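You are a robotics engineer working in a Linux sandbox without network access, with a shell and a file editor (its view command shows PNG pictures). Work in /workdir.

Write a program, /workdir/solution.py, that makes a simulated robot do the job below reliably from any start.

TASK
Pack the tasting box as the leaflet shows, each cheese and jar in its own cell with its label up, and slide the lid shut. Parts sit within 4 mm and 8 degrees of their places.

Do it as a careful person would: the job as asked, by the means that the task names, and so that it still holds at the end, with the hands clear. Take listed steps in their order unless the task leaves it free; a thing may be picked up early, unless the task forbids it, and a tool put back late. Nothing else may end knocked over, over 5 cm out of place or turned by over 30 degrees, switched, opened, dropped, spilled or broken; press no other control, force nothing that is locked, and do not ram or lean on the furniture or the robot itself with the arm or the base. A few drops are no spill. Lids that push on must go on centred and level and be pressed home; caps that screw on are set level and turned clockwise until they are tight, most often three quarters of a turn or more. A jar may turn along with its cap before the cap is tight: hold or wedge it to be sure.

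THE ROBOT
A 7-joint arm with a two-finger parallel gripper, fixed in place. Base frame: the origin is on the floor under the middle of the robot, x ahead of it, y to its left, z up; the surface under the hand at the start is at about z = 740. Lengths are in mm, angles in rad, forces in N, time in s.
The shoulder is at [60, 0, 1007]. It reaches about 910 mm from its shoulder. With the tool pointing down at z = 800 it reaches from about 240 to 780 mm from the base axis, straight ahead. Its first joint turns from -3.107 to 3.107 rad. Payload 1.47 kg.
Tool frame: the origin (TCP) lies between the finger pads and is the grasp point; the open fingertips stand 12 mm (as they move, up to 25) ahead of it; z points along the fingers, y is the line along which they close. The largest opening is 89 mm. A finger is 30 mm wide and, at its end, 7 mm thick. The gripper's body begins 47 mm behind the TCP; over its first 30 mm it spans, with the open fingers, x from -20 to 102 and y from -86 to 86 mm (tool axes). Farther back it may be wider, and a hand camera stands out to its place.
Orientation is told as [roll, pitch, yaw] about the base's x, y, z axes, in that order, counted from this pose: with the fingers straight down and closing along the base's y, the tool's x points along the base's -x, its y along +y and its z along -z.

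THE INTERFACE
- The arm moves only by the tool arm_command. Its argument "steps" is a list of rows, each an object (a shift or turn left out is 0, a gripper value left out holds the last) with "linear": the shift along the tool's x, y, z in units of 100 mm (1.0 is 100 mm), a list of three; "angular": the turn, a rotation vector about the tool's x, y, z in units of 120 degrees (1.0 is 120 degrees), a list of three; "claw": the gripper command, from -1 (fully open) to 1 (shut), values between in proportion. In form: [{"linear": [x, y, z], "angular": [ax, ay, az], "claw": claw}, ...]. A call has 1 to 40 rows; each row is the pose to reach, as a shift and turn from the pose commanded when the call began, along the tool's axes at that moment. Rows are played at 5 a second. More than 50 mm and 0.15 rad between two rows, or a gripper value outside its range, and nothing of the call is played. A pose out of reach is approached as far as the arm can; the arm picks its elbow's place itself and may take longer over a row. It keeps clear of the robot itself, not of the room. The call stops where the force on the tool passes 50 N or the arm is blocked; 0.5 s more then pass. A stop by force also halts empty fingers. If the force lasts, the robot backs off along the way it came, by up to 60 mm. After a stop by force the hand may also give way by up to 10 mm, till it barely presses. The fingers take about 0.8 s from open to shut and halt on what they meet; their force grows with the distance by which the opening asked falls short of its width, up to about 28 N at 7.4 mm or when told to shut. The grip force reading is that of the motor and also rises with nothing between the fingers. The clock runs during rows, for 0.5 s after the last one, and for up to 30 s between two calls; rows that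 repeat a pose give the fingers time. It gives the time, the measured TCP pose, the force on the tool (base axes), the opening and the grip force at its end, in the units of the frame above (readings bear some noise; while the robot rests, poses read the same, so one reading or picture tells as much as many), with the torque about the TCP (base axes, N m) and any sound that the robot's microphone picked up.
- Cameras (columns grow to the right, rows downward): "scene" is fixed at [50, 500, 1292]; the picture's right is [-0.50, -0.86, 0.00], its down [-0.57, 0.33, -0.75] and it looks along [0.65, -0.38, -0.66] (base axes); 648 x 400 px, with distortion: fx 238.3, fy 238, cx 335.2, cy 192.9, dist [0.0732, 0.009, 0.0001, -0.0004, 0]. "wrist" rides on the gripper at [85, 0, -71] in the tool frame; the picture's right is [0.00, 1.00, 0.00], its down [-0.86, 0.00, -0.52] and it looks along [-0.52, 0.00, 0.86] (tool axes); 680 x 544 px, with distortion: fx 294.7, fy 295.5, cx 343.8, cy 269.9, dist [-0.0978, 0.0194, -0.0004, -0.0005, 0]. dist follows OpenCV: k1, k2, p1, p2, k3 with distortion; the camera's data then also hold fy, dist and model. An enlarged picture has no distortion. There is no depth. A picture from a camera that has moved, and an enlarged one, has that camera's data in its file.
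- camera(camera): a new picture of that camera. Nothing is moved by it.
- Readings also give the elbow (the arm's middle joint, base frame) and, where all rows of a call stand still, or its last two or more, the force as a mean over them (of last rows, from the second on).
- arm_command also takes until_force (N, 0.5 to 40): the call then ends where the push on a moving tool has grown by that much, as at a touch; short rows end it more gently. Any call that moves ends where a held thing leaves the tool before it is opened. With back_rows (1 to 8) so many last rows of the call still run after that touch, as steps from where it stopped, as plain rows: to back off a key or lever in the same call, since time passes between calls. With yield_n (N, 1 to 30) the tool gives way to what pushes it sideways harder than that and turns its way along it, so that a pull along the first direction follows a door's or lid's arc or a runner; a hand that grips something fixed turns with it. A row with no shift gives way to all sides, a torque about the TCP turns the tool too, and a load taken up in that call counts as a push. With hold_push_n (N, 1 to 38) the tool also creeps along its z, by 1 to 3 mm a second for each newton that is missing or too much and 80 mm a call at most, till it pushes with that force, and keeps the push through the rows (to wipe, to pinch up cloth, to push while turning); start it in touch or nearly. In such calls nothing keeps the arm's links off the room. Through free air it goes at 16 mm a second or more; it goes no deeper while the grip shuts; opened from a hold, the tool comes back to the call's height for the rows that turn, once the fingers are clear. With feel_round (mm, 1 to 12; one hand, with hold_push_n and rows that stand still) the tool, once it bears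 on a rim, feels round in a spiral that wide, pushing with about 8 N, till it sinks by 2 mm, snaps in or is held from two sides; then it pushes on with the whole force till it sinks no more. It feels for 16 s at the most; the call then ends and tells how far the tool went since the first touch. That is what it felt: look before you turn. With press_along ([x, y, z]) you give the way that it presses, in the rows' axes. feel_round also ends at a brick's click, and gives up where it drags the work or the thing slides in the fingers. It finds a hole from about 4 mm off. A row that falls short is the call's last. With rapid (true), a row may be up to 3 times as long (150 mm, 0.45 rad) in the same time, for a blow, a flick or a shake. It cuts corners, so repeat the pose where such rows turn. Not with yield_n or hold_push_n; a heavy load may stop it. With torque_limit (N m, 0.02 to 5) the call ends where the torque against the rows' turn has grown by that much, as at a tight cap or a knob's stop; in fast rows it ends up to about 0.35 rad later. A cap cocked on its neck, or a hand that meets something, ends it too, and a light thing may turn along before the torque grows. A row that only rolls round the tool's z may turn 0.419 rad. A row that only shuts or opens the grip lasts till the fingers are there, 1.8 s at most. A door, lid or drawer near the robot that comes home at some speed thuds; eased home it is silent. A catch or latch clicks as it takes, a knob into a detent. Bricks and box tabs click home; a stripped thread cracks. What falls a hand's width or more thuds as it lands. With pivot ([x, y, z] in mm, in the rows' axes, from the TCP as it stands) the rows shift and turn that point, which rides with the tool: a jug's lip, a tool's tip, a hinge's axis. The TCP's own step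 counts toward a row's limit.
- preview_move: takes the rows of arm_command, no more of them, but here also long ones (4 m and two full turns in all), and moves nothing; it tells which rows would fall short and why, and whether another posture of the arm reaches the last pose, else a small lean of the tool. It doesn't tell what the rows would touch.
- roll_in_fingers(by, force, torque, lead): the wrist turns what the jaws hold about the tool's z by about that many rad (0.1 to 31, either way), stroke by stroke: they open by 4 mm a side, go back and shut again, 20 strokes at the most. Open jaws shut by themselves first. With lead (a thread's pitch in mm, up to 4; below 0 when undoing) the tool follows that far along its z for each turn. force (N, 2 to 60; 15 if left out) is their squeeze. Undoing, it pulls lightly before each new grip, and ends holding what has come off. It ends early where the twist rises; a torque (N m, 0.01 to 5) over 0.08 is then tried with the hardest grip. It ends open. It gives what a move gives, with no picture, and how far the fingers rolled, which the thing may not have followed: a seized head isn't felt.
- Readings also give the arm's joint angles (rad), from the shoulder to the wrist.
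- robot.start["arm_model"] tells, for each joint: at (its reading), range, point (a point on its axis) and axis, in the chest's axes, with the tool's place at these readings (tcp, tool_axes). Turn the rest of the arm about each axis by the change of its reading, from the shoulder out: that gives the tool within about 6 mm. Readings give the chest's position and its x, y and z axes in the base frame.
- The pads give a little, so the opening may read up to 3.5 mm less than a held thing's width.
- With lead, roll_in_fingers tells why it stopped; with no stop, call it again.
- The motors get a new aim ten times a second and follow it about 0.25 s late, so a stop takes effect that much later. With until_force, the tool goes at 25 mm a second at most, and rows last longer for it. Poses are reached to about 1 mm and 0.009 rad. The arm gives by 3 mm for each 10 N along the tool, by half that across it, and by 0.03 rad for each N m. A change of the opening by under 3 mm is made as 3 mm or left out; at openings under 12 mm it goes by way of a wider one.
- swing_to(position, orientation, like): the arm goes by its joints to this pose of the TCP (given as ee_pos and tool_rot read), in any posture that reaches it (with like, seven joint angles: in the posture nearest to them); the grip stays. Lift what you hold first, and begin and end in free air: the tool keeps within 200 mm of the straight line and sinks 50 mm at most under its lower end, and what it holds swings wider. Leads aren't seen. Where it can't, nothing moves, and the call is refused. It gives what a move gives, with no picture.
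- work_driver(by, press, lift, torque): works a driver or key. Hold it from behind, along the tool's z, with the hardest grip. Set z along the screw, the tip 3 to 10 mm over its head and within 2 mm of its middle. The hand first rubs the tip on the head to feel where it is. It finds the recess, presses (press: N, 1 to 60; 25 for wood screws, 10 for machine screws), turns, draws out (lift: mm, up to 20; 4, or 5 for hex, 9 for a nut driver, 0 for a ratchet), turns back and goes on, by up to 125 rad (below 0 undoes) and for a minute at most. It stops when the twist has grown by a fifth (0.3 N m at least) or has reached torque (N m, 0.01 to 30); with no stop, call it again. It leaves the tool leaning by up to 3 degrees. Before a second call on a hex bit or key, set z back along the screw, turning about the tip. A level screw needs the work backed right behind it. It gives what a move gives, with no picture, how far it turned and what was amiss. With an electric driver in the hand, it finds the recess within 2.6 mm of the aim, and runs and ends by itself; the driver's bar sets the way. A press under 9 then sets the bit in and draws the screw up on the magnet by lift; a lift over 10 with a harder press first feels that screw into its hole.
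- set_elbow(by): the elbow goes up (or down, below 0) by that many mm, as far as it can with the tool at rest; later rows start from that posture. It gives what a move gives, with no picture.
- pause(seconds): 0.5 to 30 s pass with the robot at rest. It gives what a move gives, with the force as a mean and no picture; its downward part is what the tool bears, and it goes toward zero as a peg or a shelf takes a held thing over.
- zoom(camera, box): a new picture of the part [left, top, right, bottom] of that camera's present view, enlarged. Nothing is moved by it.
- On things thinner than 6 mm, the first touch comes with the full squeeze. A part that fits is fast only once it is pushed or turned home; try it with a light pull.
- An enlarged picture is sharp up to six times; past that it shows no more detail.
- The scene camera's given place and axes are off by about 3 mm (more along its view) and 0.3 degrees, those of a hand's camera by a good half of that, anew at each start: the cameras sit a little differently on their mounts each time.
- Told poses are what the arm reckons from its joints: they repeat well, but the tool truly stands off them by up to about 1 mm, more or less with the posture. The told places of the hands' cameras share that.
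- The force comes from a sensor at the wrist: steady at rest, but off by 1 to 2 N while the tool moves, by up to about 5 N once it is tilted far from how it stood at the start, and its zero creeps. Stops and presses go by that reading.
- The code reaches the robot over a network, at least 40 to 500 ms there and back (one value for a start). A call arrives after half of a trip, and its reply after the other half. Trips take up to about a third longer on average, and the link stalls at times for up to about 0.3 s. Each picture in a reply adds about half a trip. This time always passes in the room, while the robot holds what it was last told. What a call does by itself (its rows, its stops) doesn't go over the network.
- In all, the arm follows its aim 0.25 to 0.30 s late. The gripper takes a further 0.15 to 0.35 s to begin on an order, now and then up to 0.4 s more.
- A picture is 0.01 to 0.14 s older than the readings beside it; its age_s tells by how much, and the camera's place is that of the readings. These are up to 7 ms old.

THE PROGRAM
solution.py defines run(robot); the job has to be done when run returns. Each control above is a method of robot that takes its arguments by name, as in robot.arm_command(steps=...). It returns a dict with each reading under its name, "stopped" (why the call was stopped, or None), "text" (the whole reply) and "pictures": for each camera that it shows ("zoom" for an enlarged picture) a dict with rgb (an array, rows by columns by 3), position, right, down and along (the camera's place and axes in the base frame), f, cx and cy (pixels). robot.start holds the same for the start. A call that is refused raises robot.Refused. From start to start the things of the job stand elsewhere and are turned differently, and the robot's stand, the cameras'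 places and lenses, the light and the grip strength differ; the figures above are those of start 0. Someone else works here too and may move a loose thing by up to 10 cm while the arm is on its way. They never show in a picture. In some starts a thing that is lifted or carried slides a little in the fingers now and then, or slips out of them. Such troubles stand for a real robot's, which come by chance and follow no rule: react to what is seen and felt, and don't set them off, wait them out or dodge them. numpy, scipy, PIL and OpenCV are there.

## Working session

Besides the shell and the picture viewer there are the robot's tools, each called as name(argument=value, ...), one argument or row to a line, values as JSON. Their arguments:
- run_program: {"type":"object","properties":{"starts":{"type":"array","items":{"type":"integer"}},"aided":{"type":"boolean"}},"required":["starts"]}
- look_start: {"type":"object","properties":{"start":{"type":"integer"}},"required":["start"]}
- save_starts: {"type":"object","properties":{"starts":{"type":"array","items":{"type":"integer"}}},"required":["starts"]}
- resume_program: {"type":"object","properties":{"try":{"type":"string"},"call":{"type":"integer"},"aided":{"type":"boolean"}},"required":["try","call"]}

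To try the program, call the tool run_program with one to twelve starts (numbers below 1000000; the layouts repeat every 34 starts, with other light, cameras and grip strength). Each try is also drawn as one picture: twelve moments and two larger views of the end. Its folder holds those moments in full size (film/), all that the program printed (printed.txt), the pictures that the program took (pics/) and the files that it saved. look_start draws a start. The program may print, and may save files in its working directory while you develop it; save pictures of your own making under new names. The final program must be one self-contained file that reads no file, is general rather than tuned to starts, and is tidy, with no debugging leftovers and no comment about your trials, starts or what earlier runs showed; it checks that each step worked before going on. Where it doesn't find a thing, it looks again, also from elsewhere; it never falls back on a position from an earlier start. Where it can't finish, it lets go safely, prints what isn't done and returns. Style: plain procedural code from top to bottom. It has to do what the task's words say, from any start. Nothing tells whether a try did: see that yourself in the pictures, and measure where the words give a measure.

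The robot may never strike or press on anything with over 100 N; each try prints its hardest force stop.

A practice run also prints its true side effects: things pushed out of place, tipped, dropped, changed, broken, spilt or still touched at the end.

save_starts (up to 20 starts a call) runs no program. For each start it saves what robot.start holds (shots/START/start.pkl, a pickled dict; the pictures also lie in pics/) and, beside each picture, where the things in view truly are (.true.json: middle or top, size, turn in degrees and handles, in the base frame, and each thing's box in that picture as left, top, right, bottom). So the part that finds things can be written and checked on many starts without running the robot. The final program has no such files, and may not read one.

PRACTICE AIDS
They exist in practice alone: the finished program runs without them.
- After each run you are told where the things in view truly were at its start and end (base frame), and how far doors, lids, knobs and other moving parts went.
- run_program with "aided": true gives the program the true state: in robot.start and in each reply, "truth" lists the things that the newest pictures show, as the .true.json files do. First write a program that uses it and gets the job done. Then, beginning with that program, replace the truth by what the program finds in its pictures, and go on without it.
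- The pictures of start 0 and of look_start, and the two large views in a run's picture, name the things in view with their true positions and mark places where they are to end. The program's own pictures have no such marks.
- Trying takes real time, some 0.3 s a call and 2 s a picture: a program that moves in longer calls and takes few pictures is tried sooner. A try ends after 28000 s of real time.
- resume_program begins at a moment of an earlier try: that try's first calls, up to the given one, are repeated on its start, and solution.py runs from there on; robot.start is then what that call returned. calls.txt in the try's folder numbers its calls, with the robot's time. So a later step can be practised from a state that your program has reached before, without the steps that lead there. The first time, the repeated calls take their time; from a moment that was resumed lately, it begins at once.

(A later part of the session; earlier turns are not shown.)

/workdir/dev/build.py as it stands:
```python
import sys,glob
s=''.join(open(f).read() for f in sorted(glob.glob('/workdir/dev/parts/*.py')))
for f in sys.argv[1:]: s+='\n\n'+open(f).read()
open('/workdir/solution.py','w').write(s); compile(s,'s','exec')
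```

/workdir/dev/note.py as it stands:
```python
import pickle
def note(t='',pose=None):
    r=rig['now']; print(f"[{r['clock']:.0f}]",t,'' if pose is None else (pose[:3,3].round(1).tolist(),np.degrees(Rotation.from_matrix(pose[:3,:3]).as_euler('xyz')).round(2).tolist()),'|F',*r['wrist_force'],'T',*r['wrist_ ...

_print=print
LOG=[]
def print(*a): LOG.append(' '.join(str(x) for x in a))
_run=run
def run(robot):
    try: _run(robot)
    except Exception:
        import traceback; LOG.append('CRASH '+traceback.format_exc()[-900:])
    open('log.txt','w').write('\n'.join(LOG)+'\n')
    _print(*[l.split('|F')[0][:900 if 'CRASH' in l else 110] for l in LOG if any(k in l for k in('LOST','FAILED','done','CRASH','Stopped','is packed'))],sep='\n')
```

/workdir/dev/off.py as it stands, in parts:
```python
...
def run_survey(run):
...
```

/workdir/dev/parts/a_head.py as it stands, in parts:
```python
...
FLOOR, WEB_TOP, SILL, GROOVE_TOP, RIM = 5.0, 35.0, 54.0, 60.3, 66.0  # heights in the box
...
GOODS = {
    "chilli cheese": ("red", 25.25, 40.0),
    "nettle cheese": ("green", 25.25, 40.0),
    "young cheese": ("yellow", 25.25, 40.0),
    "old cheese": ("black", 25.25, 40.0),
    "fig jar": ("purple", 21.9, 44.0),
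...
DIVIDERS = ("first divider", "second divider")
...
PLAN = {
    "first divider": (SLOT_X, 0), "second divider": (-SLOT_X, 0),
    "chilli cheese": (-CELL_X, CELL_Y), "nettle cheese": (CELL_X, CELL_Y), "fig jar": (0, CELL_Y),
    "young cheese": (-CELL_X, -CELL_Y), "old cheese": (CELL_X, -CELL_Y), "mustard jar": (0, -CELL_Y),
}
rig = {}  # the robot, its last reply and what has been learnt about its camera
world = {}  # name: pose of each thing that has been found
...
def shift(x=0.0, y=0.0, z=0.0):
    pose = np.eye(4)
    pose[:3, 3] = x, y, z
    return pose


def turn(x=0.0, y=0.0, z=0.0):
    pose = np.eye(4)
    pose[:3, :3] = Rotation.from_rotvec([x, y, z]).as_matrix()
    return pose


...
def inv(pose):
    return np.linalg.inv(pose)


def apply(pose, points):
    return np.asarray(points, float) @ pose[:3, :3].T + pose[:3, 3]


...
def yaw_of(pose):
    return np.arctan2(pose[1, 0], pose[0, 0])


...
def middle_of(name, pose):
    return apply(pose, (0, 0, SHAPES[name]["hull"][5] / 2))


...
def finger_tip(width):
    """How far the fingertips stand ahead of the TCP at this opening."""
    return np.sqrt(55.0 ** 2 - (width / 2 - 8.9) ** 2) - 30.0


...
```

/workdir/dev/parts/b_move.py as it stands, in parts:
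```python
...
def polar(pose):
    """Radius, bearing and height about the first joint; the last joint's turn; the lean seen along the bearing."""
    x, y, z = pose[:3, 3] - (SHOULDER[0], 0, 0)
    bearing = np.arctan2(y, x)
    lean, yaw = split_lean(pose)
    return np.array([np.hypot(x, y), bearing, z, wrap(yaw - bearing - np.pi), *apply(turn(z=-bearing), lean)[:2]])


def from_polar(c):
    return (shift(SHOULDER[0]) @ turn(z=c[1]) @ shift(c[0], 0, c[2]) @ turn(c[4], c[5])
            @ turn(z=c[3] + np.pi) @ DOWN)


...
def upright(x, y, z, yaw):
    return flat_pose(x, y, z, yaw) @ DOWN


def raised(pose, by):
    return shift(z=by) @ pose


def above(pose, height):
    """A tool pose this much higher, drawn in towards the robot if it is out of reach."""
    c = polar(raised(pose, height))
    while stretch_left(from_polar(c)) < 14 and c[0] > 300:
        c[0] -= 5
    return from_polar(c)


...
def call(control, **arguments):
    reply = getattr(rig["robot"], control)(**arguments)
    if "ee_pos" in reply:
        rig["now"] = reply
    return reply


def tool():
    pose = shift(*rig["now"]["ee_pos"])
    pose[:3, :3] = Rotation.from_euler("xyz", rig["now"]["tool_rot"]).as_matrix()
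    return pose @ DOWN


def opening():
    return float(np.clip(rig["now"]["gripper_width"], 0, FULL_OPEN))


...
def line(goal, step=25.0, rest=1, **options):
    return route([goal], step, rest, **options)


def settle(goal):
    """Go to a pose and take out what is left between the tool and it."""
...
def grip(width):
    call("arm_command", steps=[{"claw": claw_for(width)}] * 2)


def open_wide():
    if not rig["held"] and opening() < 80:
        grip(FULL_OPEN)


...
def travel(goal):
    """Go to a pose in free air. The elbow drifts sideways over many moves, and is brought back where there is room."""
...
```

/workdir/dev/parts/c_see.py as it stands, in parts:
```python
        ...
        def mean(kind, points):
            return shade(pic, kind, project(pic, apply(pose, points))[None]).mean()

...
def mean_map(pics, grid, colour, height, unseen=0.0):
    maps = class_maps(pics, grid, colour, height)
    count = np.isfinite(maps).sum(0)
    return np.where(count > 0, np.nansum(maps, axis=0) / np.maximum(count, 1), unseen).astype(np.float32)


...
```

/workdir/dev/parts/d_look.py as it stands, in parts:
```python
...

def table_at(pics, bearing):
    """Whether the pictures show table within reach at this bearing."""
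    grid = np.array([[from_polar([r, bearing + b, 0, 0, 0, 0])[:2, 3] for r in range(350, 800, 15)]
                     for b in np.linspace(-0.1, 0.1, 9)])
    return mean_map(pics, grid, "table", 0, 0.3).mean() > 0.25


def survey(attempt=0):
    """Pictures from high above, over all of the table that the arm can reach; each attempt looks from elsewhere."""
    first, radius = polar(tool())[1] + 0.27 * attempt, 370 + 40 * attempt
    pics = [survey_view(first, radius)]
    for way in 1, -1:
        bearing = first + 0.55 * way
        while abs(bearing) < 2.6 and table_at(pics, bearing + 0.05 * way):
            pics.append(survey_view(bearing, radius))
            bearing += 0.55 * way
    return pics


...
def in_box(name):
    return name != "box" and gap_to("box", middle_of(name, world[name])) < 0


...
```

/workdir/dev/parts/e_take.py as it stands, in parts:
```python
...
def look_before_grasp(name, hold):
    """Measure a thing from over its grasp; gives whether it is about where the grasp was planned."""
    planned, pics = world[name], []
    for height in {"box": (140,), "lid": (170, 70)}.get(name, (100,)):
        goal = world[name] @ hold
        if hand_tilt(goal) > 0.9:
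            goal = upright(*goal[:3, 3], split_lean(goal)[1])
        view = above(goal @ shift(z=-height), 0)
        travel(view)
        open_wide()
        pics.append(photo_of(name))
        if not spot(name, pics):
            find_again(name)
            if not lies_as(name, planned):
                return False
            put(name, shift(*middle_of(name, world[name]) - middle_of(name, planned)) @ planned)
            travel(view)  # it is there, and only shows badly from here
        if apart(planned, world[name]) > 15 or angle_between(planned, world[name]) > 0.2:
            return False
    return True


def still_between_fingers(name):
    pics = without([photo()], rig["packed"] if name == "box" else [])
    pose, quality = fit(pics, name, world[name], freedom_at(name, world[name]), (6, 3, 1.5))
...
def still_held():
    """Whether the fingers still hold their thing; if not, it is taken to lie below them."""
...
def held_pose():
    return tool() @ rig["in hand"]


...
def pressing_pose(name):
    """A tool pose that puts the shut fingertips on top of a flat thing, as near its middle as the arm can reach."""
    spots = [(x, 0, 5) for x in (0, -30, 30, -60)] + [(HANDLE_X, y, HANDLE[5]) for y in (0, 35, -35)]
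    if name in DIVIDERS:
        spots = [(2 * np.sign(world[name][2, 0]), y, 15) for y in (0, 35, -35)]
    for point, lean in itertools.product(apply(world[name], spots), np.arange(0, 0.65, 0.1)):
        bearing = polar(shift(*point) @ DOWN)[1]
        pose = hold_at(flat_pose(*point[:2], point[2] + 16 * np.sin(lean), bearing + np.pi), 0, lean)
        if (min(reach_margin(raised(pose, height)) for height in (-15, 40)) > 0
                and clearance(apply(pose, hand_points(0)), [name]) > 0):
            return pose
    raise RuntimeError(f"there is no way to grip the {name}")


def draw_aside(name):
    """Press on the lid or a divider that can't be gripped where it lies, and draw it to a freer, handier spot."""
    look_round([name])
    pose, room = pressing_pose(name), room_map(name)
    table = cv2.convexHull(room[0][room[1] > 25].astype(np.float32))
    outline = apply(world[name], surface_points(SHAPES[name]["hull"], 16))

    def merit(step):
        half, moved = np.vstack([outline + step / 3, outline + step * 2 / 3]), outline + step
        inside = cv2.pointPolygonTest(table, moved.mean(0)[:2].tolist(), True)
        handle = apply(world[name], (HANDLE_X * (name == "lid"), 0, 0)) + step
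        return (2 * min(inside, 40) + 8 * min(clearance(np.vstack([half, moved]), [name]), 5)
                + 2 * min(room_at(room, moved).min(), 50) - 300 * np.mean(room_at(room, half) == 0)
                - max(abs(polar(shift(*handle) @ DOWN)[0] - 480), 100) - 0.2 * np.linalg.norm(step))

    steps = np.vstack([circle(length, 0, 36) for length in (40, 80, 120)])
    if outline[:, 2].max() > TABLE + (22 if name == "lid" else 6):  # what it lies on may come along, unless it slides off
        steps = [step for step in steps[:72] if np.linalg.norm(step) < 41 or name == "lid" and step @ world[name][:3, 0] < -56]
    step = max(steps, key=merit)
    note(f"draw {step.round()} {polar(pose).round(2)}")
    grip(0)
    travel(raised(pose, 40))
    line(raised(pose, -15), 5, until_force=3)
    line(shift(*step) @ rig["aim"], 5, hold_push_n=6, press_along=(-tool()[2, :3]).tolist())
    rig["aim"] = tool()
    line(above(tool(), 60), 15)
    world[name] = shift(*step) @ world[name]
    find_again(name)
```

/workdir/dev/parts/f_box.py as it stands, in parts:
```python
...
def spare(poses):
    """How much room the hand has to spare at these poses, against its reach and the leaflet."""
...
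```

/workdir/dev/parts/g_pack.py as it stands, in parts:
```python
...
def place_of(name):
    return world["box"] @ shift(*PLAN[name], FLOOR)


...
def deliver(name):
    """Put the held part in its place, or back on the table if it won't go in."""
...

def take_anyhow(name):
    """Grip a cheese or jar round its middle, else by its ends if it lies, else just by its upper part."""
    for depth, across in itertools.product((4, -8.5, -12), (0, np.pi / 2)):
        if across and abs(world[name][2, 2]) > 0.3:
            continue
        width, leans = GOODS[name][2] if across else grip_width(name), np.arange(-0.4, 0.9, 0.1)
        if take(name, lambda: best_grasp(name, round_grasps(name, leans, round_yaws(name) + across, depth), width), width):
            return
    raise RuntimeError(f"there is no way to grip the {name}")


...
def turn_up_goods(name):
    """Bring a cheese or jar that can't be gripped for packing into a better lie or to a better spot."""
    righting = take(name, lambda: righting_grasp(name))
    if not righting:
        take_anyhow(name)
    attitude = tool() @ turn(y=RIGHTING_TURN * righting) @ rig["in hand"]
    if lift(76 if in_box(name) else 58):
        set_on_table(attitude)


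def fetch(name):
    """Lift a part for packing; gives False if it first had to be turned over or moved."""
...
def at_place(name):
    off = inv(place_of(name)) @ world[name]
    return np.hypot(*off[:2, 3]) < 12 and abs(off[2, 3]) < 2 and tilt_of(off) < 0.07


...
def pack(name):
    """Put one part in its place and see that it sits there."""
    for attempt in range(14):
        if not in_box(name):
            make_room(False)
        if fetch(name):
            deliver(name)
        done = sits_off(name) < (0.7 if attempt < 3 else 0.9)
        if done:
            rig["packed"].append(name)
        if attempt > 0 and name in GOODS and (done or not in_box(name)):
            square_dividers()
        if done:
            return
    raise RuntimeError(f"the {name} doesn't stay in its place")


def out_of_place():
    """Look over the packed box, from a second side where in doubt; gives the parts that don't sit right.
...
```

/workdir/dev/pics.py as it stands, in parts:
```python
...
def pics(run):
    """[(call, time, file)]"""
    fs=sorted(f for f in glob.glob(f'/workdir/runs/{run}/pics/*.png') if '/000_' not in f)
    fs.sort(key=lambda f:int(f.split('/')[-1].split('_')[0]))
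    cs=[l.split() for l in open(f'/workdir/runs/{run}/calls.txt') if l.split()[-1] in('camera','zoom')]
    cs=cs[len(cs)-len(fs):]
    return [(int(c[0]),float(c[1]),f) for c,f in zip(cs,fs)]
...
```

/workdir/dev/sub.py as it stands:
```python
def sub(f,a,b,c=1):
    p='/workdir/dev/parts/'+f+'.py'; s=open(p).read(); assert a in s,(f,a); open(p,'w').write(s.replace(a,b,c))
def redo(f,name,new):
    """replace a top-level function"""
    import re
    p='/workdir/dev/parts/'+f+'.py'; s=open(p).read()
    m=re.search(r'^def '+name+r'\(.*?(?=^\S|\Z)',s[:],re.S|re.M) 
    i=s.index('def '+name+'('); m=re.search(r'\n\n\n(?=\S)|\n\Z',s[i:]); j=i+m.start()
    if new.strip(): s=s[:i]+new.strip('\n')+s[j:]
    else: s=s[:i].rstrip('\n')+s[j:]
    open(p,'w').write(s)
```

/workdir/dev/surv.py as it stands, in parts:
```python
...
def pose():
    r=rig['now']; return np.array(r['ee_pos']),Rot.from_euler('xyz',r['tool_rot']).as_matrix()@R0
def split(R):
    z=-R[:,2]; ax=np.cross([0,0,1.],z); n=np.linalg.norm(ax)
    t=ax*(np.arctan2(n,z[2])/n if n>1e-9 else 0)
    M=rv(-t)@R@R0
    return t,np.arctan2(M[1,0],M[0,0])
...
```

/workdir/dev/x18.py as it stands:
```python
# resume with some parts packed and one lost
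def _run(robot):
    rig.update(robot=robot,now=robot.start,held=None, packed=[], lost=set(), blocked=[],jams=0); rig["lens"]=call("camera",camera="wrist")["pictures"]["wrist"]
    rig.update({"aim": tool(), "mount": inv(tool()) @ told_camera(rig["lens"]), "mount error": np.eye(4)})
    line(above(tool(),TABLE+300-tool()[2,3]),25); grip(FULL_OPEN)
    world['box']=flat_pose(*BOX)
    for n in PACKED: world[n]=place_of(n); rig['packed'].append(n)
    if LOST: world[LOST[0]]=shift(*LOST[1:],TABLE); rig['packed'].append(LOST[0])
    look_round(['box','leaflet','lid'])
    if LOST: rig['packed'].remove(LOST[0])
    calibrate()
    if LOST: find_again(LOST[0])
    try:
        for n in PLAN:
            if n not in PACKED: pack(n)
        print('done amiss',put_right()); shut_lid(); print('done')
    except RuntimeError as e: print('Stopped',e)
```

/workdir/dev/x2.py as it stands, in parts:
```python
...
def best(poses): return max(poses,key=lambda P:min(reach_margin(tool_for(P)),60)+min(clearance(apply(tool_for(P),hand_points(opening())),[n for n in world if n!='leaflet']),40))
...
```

View /workdir/dev/m.png

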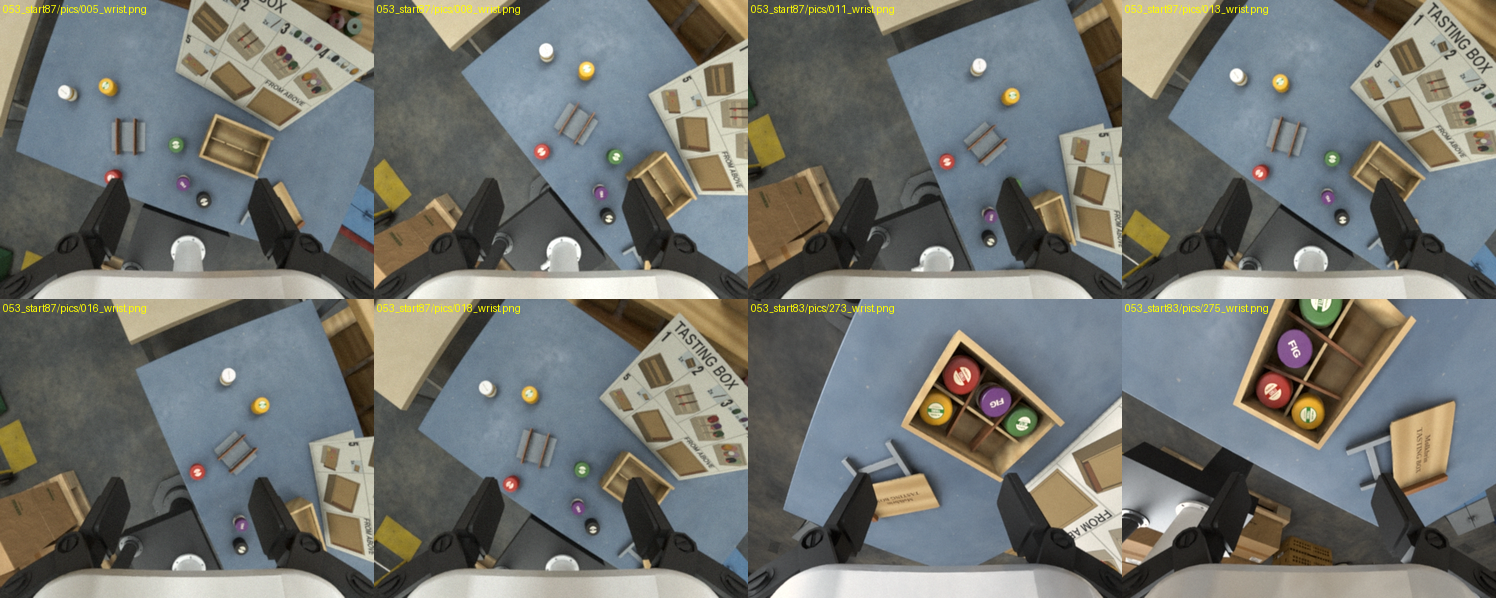

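```bash
cd /workdir && cat dev/inject.py dev/x12.py dev/x13.py; sed -n 1,40p dev/x11.py | cut -c1-200; ls runs/022*/; tail -14 runs/053_start83/calls.txt | tr '\n' ';'
cat > dev/t12.py <<'EOF'
exec(open('dev/off.py').read())
def note(*a): pass
import glob
for run in sorted(glob.glob('runs/053_*')):
    run=run[5:]; 
    try: pics=run_survey(run)[:8]
    except Exception as e: print(run,e); continue
    bs=[polar(p['tool'])[1] for p in pics]
    out=[]
    for bearing in (max(bs)+.6,min(bs)-.6):
        grid = np.array([[from_polar([r, bearing + b, 0, 0, 0, 0])[:2, 3] for r in range(350, 800, 15)] for b in np.linspace(-0.1, 0.1, 9)])
        out.append(round(float(mean_map(pics[:3] if '87' in run else pics, grid, "table", 0, 0.3).mean()),2))
    print(run,len(pics),np.round([min(bs),max(bs)],2),out)
EOF
python3 dev/t12.py
```

```text
# practice only: opens the fingers at a chosen point of a carry, to rehearse the recovery
_travel=travel
DROPS={}
def travel(goal):
    name=rig['held']
    if name and DROPS.get(name):
        share,*rest=DROPS[name].pop(0)
        if share is not None:
            a,b=polar(tool()),polar(goal)
            p=from_polar(a+(b-a)*share)
            if rest: p=shift(*rest[0][:3])@nudged(p,np.array([0,0,0,*rest[0][3:]]))
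            _travel(p); w=opening()
            grip(w+25); grip(max(w-3,0)); note('INJECTED '+name,inv(world['box'])@held_pose())
            return 'left'
    return _travel(goal)
_find_again=find_again
def find_again(name):
    try: _find_again(name)
    finally:
        r=call('camera',camera='wrist')
        tr=r.get('truth') or []
        tr=tr['things'] if isinstance(tr,dict) else tr
        key=name.split()[name in DIVIDERS]
        note('TRUTH '+str([(t['centre'],t['yaw'],t['tilt']) for t in tr if key in t['name'] and 'block' not in t['name']])+' est '+str(middle_of(name,world[name]).round(1).tolist())+f' tilt {np.degrees(tilt_of(world[name])):.0f}')
def _run(robot):
    begin(robot)
    look_round(["box","leaflet","lid",*PLAN])
    calibrate()
    rng=np.random.default_rng(int(abs(robot.start['ee_pos'][0])*10))
    mid=(world[DIVIDERS[1]]-world[DIVIDERS[0]])[:3,3]
    r=lambda s:(*(mid*s+rng.normal(0,5,3)),*rng.normal(0,0.12,3))
    DROPS.update({DIVIDERS[0]:[(0.0,r(0.5)),(0.0,r(-0.4))]})
    pack(DIVIDERS[0]); pack(DIVIDERS[1])
    print('done')
_run0=_run
def _run(robot):
    k=int(abs(robot.start['ee_pos'][1])*10)%2
    DROPS.update({DIVIDERS[0]:[(0.15,(0,0,20,0.5,0.5,0))],'chilli cheese':[(1.0,(7,7,0,0,0,0))],'fig jar':[(1.0,(-7,6,0,0,0,0))],'old cheese':[(0.5,)],'lid':[(0.4,)]})
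    _run0(robot)
def _run(robot):
    begin(robot)
    look_round(["box","leaflet","lid",*PLAN])
    calibrate()
    rng=np.random.default_rng(int(abs(robot.start['ee_pos'][0])*10))
    data=[]
    def dropit(name,pose):
        goal=tool_for(pose); travel(goal)
        rig['held']=None; grip(opening()+12); world[name]=shift(*pose[:2,3],TABLE)
        raw=[]; grip(FULL_OPEN)
        for v in views_all_round(name,210):
            travel(v); r=call('camera',camera='wrist'); raw.append(r['pictures']['wrist'])
        data.append(dict(name=name,raw=raw,truth=r.get('truth'),world={k:v.copy() for k,v in world.items()},rig={k:rig[k] for k in('mount','mount error','table tones')},packed=list(rig['packed'])))
        pickle.dump(data,open('drops.pkl','wb'))
        t=[t for t in r['truth'] if name.split()[name in DIVIDERS] in t['name']]
        print('done',name,[(apply(inv(world['box']),x['centre']).round().astype(int).tolist(),x['tilt']) for x in t])
    pack(DIVIDERS[0]); pack(DIVIDERS[1])
    for name in list(PLAN)[2:]:
        if fetch(name) or fetch(name):
            dropit(name,raised(place_of(name),78)@shift(*rng.normal(0,9,2))@turn(z=seat_yaw(name)))
            world.pop(name)
runs/022_start0/:
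calls.txt
drops.pkl
film
film.png
log.txt
pics
printed.txt
solution.py

runs/022_start10/:
calls.txt
drops.pkl
film
film.png
log.txt
pics
printed.txt
solution.py
239 485.5 s camera;240 489.7 s arm_command;241 489.9 s camera;242 494.8 s arm_command;243 495.0 s zoom;244 501.9 s arm_command;245 502.1 s camera;246 505.1 s arm_command;247 505.4 s camera;248 508.4 s arm_command;249 508.6 s camera;250 514.2 s arm_command;251 514.4 s camera;252 519.8 s arm_command;053_start78 5 [-1.01  1.19] [0.01, 0.01]
053_start82 4 [-0.72  0.93] [0.01, 0.01]
053_start83 4 [-0.57  1.08] [0.01, 0.09]
053_start84 4 [-0.84  0.81] [0.06, 0.01]
053_start85 4 [-0.82  0.83] [0.01, 0.01]
053_start86 4 [-0.66  0.99] [0.01, 0.09]
053_start87 6 [0.35 1.17] [0.03, 0.14]
053_start88 4 [-0.84  0.8 ] [0.01, 0.01]
053_start89 4 [-0.52  1.12] [0.01, 0.11]
053_start90 5 [-1.12  1.09] [0.01, 0.01]
053_start91 2 [0.62 1.17] [0.01, 0.05]
053_start92 4 [-0.67  0.98] [0.01, 0.07]
```

```bash
cd /workdir && cat > dev/e.py <<'EOF'
exec(open('/workdir/dev/sub.py').read())
redo('d_look','table_at','''def table_from(pics, bearing, way):
    """How plainly the pictures show table within reach, at this bearing or a little farther on."""
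    grid = np.array([[from_polar([r, bearing + b * way, 0, 0, 0, 0])[:2, 3] for r in range(350, 800, 15)]
                     for b in np.linspace(-0.05, 0.4, 18)])
    return mean_map(pics, grid, "table", 0, 0.28).reshape(3, -1).mean(1).max()
''')
sub('d_look','table_at(pics, bearing + 0.05 * way):','table_from(pics, bearing, way) > 0.25 - 0.1 * attempt:')

# drawing a part across its cell
sub('e_take','''def draw_aside(name):''','''def press_and_draw(pose, step):
    """Press the shut fingertips on what lies under this tool pose, and draw it along by friction."""
    grip(0)
    travel(raised(pose, 40))
    settle(raised(pose, 25))
    line(raised(pose, -15), 5, until_force=3)
    note("pressing", inv(pose) @ tool())
    if tool()[2, 3] < pose[2, 3] + 5:
        pace = min(np.linalg.norm(step) / 5, 5)
        line(rig["aim"], rest=4, hold_push_n=6, press_along=(-tool()[2, :3]).tolist())
        line(shift(*step) @ rig["aim"], pace, hold_push_n=6, press_along=(-tool()[2, :3]).tolist())
        note("drawn", inv(pose) @ tool())
    rig["aim"] = tool()
    line(above(tool(), 70), 15)


def draw_aside(name):''')
sub('e_take','''    grip(0)
    travel(raised(pose, 40))
    line(raised(pose, -15), 5, until_force=3)
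    line(shift(*step) @ rig["aim"], 5, hold_push_n=6, press_along=(-tool()[2, :3]).tolist())
    rig["aim"] = tool()
    line(above(tool(), 60), 15)
    world[name] = shift''','''    press_and_draw(pose, step)
    world[name] = shift''')
sub('g_pack','''def take_anyhow(name):''','''def draw_in_cell(name, to):
    """Draw a cheese or jar over the floor of its cell, till its middle is at this x and y in the box."""
    middle = apply(inv(world["box"]), middle_of(name, world[name]))
    top = 2 * middle[2] - FLOOR + finger_tip(0)
    step = apply(world["box"], (*to, middle[2])) - middle_of(name, world[name])
    ways = [[world["box"] @ upright(*spot, top, yaw) for spot in (middle[:2], to)] for yaw in np.arange(4) * np.pi / 2]
    press_and_draw(max(ways, key=spare)[0], step)
    open_wide()
    world[name] = shift(*step) @ world[name]


def draw_from_wall(name):
    """Make room for a finger between the box's wall and the end of a cheese or jar that lies in a cell."""
    middle = apply(inv(world["box"]), middle_of(name, world[name]))[:2]
    along = np.abs(inv(world["box"])[:2, :3] @ world[name][:3, 2]).argmax()
    limit = (92, 62)[along] - 20 - GOODS[name][2] / 2
    if abs(middle[along]) < limit + 1.5:
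        raise RuntimeError(f"there is no way to grip the {name}")
    middle[along] = limit * np.sign(middle[along])
    draw_in_cell(name, middle)
    rig["lost"].add(name)


def take_anyhow(name):''')
sub('g_pack','''    """Grip a cheese or jar round its middle, else by its ends if it lies, else just by its upper part."""
    for depth, across in itertools.product((4, -8.5, -12), (0, np.pi / 2)):''','''    """Grip a cheese or jar round its middle, else by its ends if it lies, else just by its upper part."""
    for depth, across in itertools.product((4, -8.5, -12, -15), (0, np.pi / 2)):''')
sub('g_pack','''            return
    raise RuntimeError(f"there is no way to grip the {name}")


def turn_up_divider''','''            return True
    return False


def turn_up_divider''')
sub('g_pack','''    if not righting:
        take_anyhow(name)
    attitude =''','''    if not righting and not take_anyhow(name):
        if not in_box(name):
            raise RuntimeError(f"there is no way to grip the {name}")
        draw_from_wall(name)
        return
    attitude =''')
sub('g_pack','''        if fetch(name):
            deliver(name)
        done =''','''        if name in GOODS and at_place(name) and attempt % 4 < 3:
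            draw_in_cell(name, PLAN[name])
        elif fetch(name):
            deliver(name)
        done =''')
EOF
python3 dev/e.py; cat > dev/t12.py <<'EOF'
exec(open('dev/off.py').read())
def note(*a): pass
import glob
for run in sorted(glob.glob('runs/053_*')):
    run=run[5:]; 
    pics=run_survey(run)[:8]
    if '87' in run: pics=pics[:2]
    bs=[polar(p['tool'])[1] for p in pics]
    print(run,len(pics),np.round([min(bs),max(bs)],2),round(table_from(pics,max(bs)+.55,1),2),round(table_from(pics,min(bs)-.55,-1),2))
EOF
python3 dev/t12.py
cat > dev/x18a.py <<'EOF'
BOX=(568,-41,740,np.radians(5)); PACKED=list(PLAN)[:5]; LOST=('young cheese',503,-75)
EOF
python3 dev/build.py dev/note.py dev/x18.py dev/x18a.py
```

```text
053_start78 5 [-1.01  1.19] 0.05 0.05
053_start82 4 [-0.72  0.93] 0.05 0.05
053_start83 4 [-0.57  1.08] 0.05 0.11
053_start84 4 [-0.84  0.81] 0.07 0.05
053_start85 4 [-0.82  0.83] 0.05 0.05
053_start86 4 [-0.66  0.99] 0.05 0.11
053_start87 2 [0.35 0.9 ] 0.05 0.87
053_start88 4 [-0.84  0.8 ] 0.05 0.05
053_start89 4 [-0.52  1.12] 0.05 0.15
053_start90 5 [-1.12  1.09] 0.05 0.05
053_start91 2 [0.62 1.17] 0.05 0.8
053_start92 4 [-0.67  0.98] 0.05 0.08
```

resume_program(
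  try="runs/053_start83",
  call=243,
)

```text
start 83: the program ran to its end; ended at 591 s after 39 calls; force stops 0; side effects: none; picture: runs/054_start83/film.png
truly, at the start (base frame, mm): open tasting box middle [566.0, -40.0, 773.0], turned 5.0 degrees; cross divider middle [681.0, 334.0, 761.0], turned -104.0 degrees; cross divider middle [666.0, 276.0, 761.0], turned -104.0 degrees; baby chilli cheese middle [715.0, 460.0, 760.0], turned 67.0 degrees; mini fig jam jar middle [521.0, 132.0, 762.0], turned -13.0 degrees; baby nettle cheese middle [633.0, 133.0, 760.0], turned 170.0 degrees; baby young cheese middle [555.0, 219.0, 760.0], turned -167.0 degrees; mini mustard jar middle [420.0, 523.0, 762.0], turned -17.0 degrees; baby old cheese middle [430.0, 324.0, 760.0], turned -60.0 degrees; sliding box lid middle [568.0, -321.0, 757.0], turned -126.0 degrees; divider block middle [674.0, 305.0, 748.0], turned -104.0 degrees
truly, at the end (base frame, mm): open tasting box middle [568.0, -41.0, 773.0], turned 5.0 degrees; cross divider middle [599.0, -38.0, 760.0], turned -175.0 degrees; cross divider middle [537.0, -43.0, 760.0], turned -167.0 degrees; baby chilli cheese middle [502.0, -14.0, 765.0], turned -18.0 degrees; mini fig jam jar middle [565.0, -10.0, 767.0], turned -119.0 degrees; baby nettle cheese middle [626.0, -5.0, 765.0], turned -153.0 degrees; baby young cheese middle [507.0, -77.0, 765.0], turned -147.0 degrees; mini mustard jar middle [420.0, 523.0, 762.0], turned -17.0 degrees; sliding box lid middle [568.0, -321.0, 757.0], turned -126.0 degrees; lid rest middle [487.0, -259.0, 747.0], turned -120.0 degrees; leaflet middle [874.0, 49.0, 873.0], turned -83.0 degrees; divider block middle [672.0, 298.0, 748.0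], turned -104.0 degrees
CRASH Traceback (most recent call last):
  File "solution.py", line 2345, in run
    try: _run(robot)
         ~~~~^^^^^^^
  File "solution.py", line 2366, in _run
    if n not in PACKED: pack(n)
                        ~~~~^^^
  File "solution.py", line 2036, in pack
    if not in_box(name):
           ~~~~~~^^^^^^
  File "solution.py", line 1114, in in_box
    return name != "box" and gap_to("box", middle_of(name, world[name])) < 0
                                                           ~~~~~^^^^^^
KeyError: 'old cheese'
```

```bash
cd /workdir; cut -c1-170 runs/054_start83/log.txt | head -24; grep -c "" dev/parts/g_pack.py
```

```text
[538] spot box q 0.93 moved 4.0 ([565.5, -42.7, 740.0], [0.0, 0.0, 4.42]) |F -0.1 -0.2 -0.4 T 0.04 -0.02 -0.01 w 88.8 0.0  
[542] spot box q 0.88 moved 3.1 ([568.7, -43.0, 740.0], [0.0, 0.0, 4.5]) |F 0.0 -0.2 0.2 T 0.04 -0.02 -0.01 w 88.8 0.1  
[546] spot box q 0.92 moved 2.8 ([569.3, -40.3, 740.1], [0.0, 0.0, 4.47]) |F 0.1 -0.1 -0.3 T 0.04 0.0 0.0 w 88.8 0.0  
[551] spot box q 0.92 moved 3.2 ([566.2, -39.6, 740.1], [0.0, 0.0, 4.54]) |F 0.1 -0.1 0.0 T 0.03 0.01 -0.01 w 88.8 0.1  
[551] calibrated [-0.1, 1.4, 2.2] rms 0.17 n 4  |F 0.1 -0.1 0.0 T 0.03 0.01 -0.01 w 88.8 0.1  
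[567] any way [506. -78. 768.] standing 0.91 leaning 0.92 lying 0.87  |F 0.3 -0.5 0.0 T 0.09 0.04 -0.01 w 88.8 0.1  
[567] nearby young cheese q 0.91 ([503.5, -75.7, 745.0], [-0.0, -0.0, 0.0]) |F 0.3 -0.5 0.0 T 0.09 0.04 -0.01 w 88.8 0.1  
[582] stop stopped in row 7: the force on the tool changed by as much as was asked; the commanded pose now lies on the row's line, as far along as the tool got  |F 0.4 -0
[582] pressing ([0.2, -0.0, 0.5], [0.12, -0.23, 0.12]) |F 0.4 -0.4 1.0 T 0.06 0.0 -0.01 w 0.0 22.1 stopped in row 7: the force on the tool changed by as much a 
[586] drawn ([4.2, 2.4, 0.6], [0.12, -0.11, 0.12]) |F -1.5 0.6 5.7 T 0.11 0.01 -0.02 w 0.0 21.5  
[590] sits young cheese q 0.92 ([-1.0, 0.3, 0.0], [0.0, -0.0, -4.37]) |F 0.1 -0.4 -0.3 T 0.07 0.01 -0.01 w 88.8 0.0  
CRASH Traceback (most recent call last):
  File "solution.py", line 2345, in run
    try: _run(robot)
         ~~~~^^^^^^^
  File "solution.py", line 2366, in _run
    if n not in PACKED: pack(n)
                        ~~~~^^^
  File "solution.py", line 2036, in pack
    if not in_box(name):
           ~~~~~~^^^^^^
  File "solution.py", line 1114, in in_box
    return name != "box" and gap_to("box", middle_of(name, world[name])) < 0
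                                                           ~~~~~^^^^^^
382
```

```bash
cd /workdir && sed -i "s/look_round(\['box','leaflet','lid'\])/look_round(['box','leaflet','lid']+[n for n in PLAN if n not in rig['packed']])/" dev/x18.py && cat > dev/x19.py <<'EOF'
# practice only: tips each cheese into its cell once, on its side
_hover=hover; TIPPED=set()
def hover(name):
    if 'cheese' not in name or name in TIPPED: return _hover(name)
    TIPPED.add(name)
    m=apply(place_of(name),(0,0,88)); best=[]
    for k in range(4):
        T=upright(0,0,0,yaw_of(world['box'])+k*np.pi/2)@turn(y=-1.15)
        if T[2,0]<0: T=upright(0,0,0,yaw_of(world['box'])+k*np.pi/2)@turn(y=1.15)
        T=shift(*(m-middle_of(name,T@rig['in hand'])))@T
        best.append((min(spare([T]),30,polar(T@shift(z=-300))[0]-220)+3*((k+len(TIPPED))%2),T))
    T=max(best,key=lambda b:b[0])[1]
    travel(raised(T,60)); line(T,10,2); w=opening()
    if not still_held(): return None
    grip(w+2); grip(w+20); grip(max(w-3,0)); note('INJECTED '+name,inv(world['box'])@held_pose()); line(raised(T,60),15)
    still_held(); world[name]=place_of(name)
    return None
_find_again=find_again
def find_again(name):
    try: _find_again(name)
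    finally:
        tr=call('camera',camera='wrist').get('truth') or []
        key=name.split()[name in DIVIDERS]
        note('TRUTH '+str([(apply(inv(world['box']),t['centre']).round().tolist(),t['tilt']) for t in tr if key in t['name'] and 'block' not in t['name']])+' est '+str(apply(inv(world['box']),middle_of(name,world[name])).round(1).tolist())+f" axis {(inv(world['box'])@world[name])[:3,2].round(2).tolist()}")
_pack=pack
def pack(name):
    try: _pack(name)
    except RuntimeError as e: note(f'FAILED {e}'); rig['packed'].append(name)
def shut_lid(): pass
def put_right(): note(f'done {out_of_place()}'); return []
EOF
python3 dev/build.py dev/note.py dev/x19.py
```

```text
(no output)
```

run_program(
  starts=[86,90,91,82],
  aided=true,
)

```text
start 86: the program ran to its end; ended at 624 s after 322 calls; force stops 0; side effects: none; picture: runs/055_start86/film.png
truly, at the start (base frame, mm): open tasting box middle [473.0, 126.0, 773.0], turned 95.0 degrees; cross divider middle [537.0, 424.0, 761.0], turned -99.0 degrees; cross divider middle [528.0, 365.0, 761.0], turned -99.0 degrees; baby chilli cheese middle [322.0, 383.0, 760.0], turned -78.0 degrees; mini fig jam jar middle [345.0, 72.0, 762.0], turned 44.0 degrees; baby nettle cheese middle [417.0, 575.0, 760.0], turned 15.0 degrees; baby young cheese middle [312.0, 299.0, 760.0], turned 11.0 degrees; mini mustard jar middle [291.0, 530.0, 762.0], turned -95.0 degrees; baby old cheese middle [536.0, 286.0, 760.0], turned -93.0 degrees; sliding box lid middle [464.0, -145.0, 758.0], turned -63.0 degrees; divider block middle [533.0, 395.0, 748.0], turned -99.0 degrees
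truly, at the end (base frame, mm): open tasting box middle [474.0, 124.0, 773.0], turned 95.0 degrees; cross divider middle [472.0, 156.0, 760.0], turned -86.0 degrees; cross divider middle [478.0, 93.0, 760.0], turned -81.0 degrees; baby chilli cheese middle [449.0, 59.0, 765.0], turned 175.0 degrees; mini fig jam jar middle [443.0, 121.0, 767.0], turned 29.0 degrees; baby nettle cheese middle [437.0, 185.0, 765.0], turned -128.0 degrees; baby young cheese middle [513.0, 64.0, 765.0], turned -145.0 degrees; mini mustard jar middle [507.0, 127.0, 767.0], turned -155.0 degrees; baby old cheese middle [501.0, 189.0, 765.0], turned 121.0 degrees; sliding box lid middle [464.0, -145.0, 758.0], turned -63.0 degrees; leaflet middle [746.0, 76.0, 873.0], turned -92.0 degrees; divider block middle [533.0, 395.0, 748.0], turned -99.0 degrees; lid rest middle [360.0, -134.0, 747.0], turned -113.0 degrees
[186] LOST chilli cheese ([450.3, 42.7, 884.2], [40.57, -57.14, -129.92]) 
[288] LOST nettle cheese ([437.3, 165.9, 885.1], [40.49, -57.27, -129.65]) 
[427] LOST young cheese ([514.4, 47.7, 885.3], [64.06, -20.26, -164.83]) 
[518] LOST old cheese ([501.9, 171.1, 885.0], [64.11, -20.03, -164.9]) 
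[622] done []  
The box is packed and shut.

start 90: the program ran to its end; ended at 1931 s after 909 calls; force stops 0; side effects: none; picture: runs/055_start90/film.png
truly, at the start (base frame, mm): open tasting box middle [544.0, 112.0, 773.0], turned 177.0 degrees; cross divider middle [609.0, 354.0, 761.0], turned -96.0 degrees; cross divider middle [603.0, 294.0, 761.0], turned -96.0 degrees; baby chilli cheese middle [256.0, 152.0, 760.0], turned 62.0 degrees; mini fig jam jar middle [576.0, 439.0, 762.0], turned -141.0 degrees; baby nettle cheese middle [372.0, 449.0, 760.0], turned -44.0 degrees; baby young cheese middle [336.0, 546.0, 760.0], turned 124.0 degrees; mini mustard jar middle [386.0, 365.0, 762.0], turned 62.0 degrees; baby old cheese middle [348.0, 201.0, 760.0], turned 169.0 degrees; sliding box lid middle [434.0, -127.0, 763.0], turned -179.0 degrees; divider block middle [606.0, 324.0, 748.0], turned -96.0 degrees
truly, at the end (base frame, mm): open tasting box middle [545.0, 111.0, 773.0], turned 176.0 degrees; cross divider middle [515.0, 114.0, 760.0], turned 0.0 degrees; cross divider middle [577.0, 110.0, 760.0], turned -4.0 degrees; baby chilli cheese middle [606.0, 76.0, 765.0], turned -117.0 degrees; mini fig jam jar middle [543.0, 80.0, 767.0], turned -96.0 degrees; baby nettle cheese middle [478.0, 76.0, 769.0], turned 1.0 degrees; baby young cheese middle [611.0, 139.0, 765.0], turned 59.0 degrees; mini mustard jar middle [546.0, 145.0, 767.0], turned 102.0 degrees; baby old cheese middle [485.0, 147.0, 765.0], turned -120.0 degrees; sliding box lid middle [434.0, -127.0, 763.0], turned -179.0 degrees; leaflet middle [808.0, 133.0, 873.0], turned -89.0 degrees; divider block middle [606.0, 324.0, 748.0], turned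 -96.0 degrees; lid rest middle [406.0, -180.0, 747.0], turned -93.0 degrees
[208] LOST chilli cheese ([622.3, 75.5, 824.5], [40.38, -57.57, -48.95]) 
[518] LOST nettle cheese ([479.3, 103.9, 884.4], [64.19, -20.57, 5.71]) 
[1537] FAILED the nettle cheese doesn't stay in its place  
[1630] LOST young cheese ([627.5, 138.0, 884.3], [64.09, -20.43, -83.79]) 
[1746] LOST old cheese ([485.0, 164.7, 884.5], [40.37, -57.73, 41.4]) 
[1929] done ['nettle cheese']  
The box is packed and shut.

start 91: the program ran to its end; ended at 785 s after 351 calls; force stops 0; side effects: none; picture: runs/055_start91/film.png
truly, at the start (base frame, mm): open tasting box middle [496.0, 40.0, 773.0], turned -74.0 degrees; cross divider middle [540.0, 371.0, 761.0], turned -105.0 degrees; cross divider middle [525.0, 313.0, 761.0], turned -105.0 degrees; baby chilli cheese middle [446.0, 559.0, 760.0], turned 157.0 degrees; mini fig jam jar middle [563.0, 498.0, 762.0], turned 156.0 degrees; baby nettle cheese middle [545.0, 206.0, 760.0], turned -102.0 degrees; baby young cheese middle [258.0, 72.0, 760.0], turned 119.0 degrees; mini mustard jar middle [275.0, 406.0, 762.0], turned 122.0 degrees; baby old cheese middle [332.0, 279.0, 760.0], turned 10.0 degrees; sliding box lid middle [282.0, -123.0, 761.0], turned 103.0 degrees; divider block middle [532.0, 342.0, 748.0], turned -105.0 degrees
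truly, at the end (base frame, mm): open tasting box middle [499.0, 42.0, 773.0], turned -74.0 degrees; cross divider middle [507.0, 12.0, 760.0], turned -76.0 degrees; cross divider middle [490.0, 73.0, 760.0], turned -73.0 degrees; baby chilli cheese middle [511.0, 111.0, 765.0], turned -141.0 degrees; mini fig jam jar middle [530.0, 52.0, 767.0], turned 126.0 degrees; baby nettle cheese middle [548.0, -11.0, 765.0], turned 123.0 degrees; baby young cheese middle [451.0, 95.0, 765.0], turned -137.0 degrees; mini mustard jar middle [469.0, 33.0, 767.0], turned 76.0 degrees; baby old cheese middle [484.0, -26.0, 765.0], turned 43.0 degrees; sliding box lid middle [282.0, -123.0, 761.0], turned 103.0 degrees; leaflet middle [732.0, 156.0, 873.0], turned -96.0 degrees; lid rest middle [347.0, -193.0, 747.0], turned -70.0 degrees; divider block middle [532.0, 341.0, 748.0], turned -105.0 degrees
[215] LOST chilli cheese ([505.6, 128.4, 883.9], [40.11, -57.72, 60.2]) 
[294] LOST nettle cheese ([549.7, -25.4, 883.4], [64.05, -20.33, -154.44]) 
[539] LOST young cheese ([443.6, 111.5, 884.9], [40.84, -57.32, 60.21]) 
[657] LOST old cheese ([479.5, -8.6, 885.1], [63.9, -20.45, 25.39]) 
[782] done []  
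The box is packed and shut.

start 82: the program ran to its end; ended at 669 s after 320 calls; force stops 0; side effects: none; picture: runs/055_start82/film.png
truly, at the start (base frame, mm): open tasting box middle [558.0, 108.0, 773.0], turned -89.0 degrees; cross divider middle [641.0, 357.0, 761.0], turned -84.0 degrees; cross divider middle [647.0, 298.0, 761.0], turned -84.0 degrees; baby chilli cheese middle [490.0, 298.0, 760.0], turned 177.0 degrees; mini fig jam jar middle [703.0, 178.0, 762.0], turned 75.0 degrees; baby nettle cheese middle [636.0, 450.0, 760.0], turned -145.0 degrees; baby young cheese middle [403.0, 87.0, 760.0], turned 146.0 degrees; mini mustard jar middle [425.0, 200.0, 762.0], turned 115.0 degrees; baby old cheese middle [395.0, 303.0, 760.0], turned -87.0 degrees; sliding box lid middle [582.0, -117.0, 749.0], turned 94.0 degrees
truly, at the end (base frame, mm): open tasting box middle [560.0, 111.0, 773.0], turned -89.0 degrees; cross divider middle [561.0, 80.0, 760.0], turned -99.0 degrees; cross divider middle [559.0, 143.0, 760.0], turned -86.0 degrees; baby chilli cheese middle [590.0, 174.0, 765.0], turned -104.0 degrees; mini fig jam jar middle [593.0, 112.0, 767.0], turned 59.0 degrees; baby nettle cheese middle [595.0, 46.0, 765.0], turned -85.0 degrees; baby young cheese middle [528.0, 174.0, 765.0], turned -167.0 degrees; mini mustard jar middle [529.0, 110.0, 767.0], turned 85.0 degrees; baby old cheese middle [530.0, 48.0, 765.0], turned -5.0 degrees; sliding box lid middle [582.0, -117.0, 749.0], turned 94.0 degrees; divider block middle [644.0, 327.0, 748.0], turned -84.0 degrees; leaflet middle [904.0, 79.0, 873.0], turned -90.0 degrees; lid rest middle [450.0, -190.0, 747.0], turned -90.0 degrees
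[192] LOST chilli cheese ([589.9, 190.0, 885.1], [40.63, -57.77, 45.75]) 
[314] LOST nettle cheese ([591.2, 65.1, 884.4], [40.6, -57.29, 45.94]) 
[467] LOST young cheese ([526.3, 189.7, 883.6], [40.9, -57.13, 45.8]) 
[578] LOST old cheese ([529.5, 64.9, 884.6], [40.9, -57.29, 45.82]) 
[667] done ['nettle cheese']  
The box is packed and shut.
```

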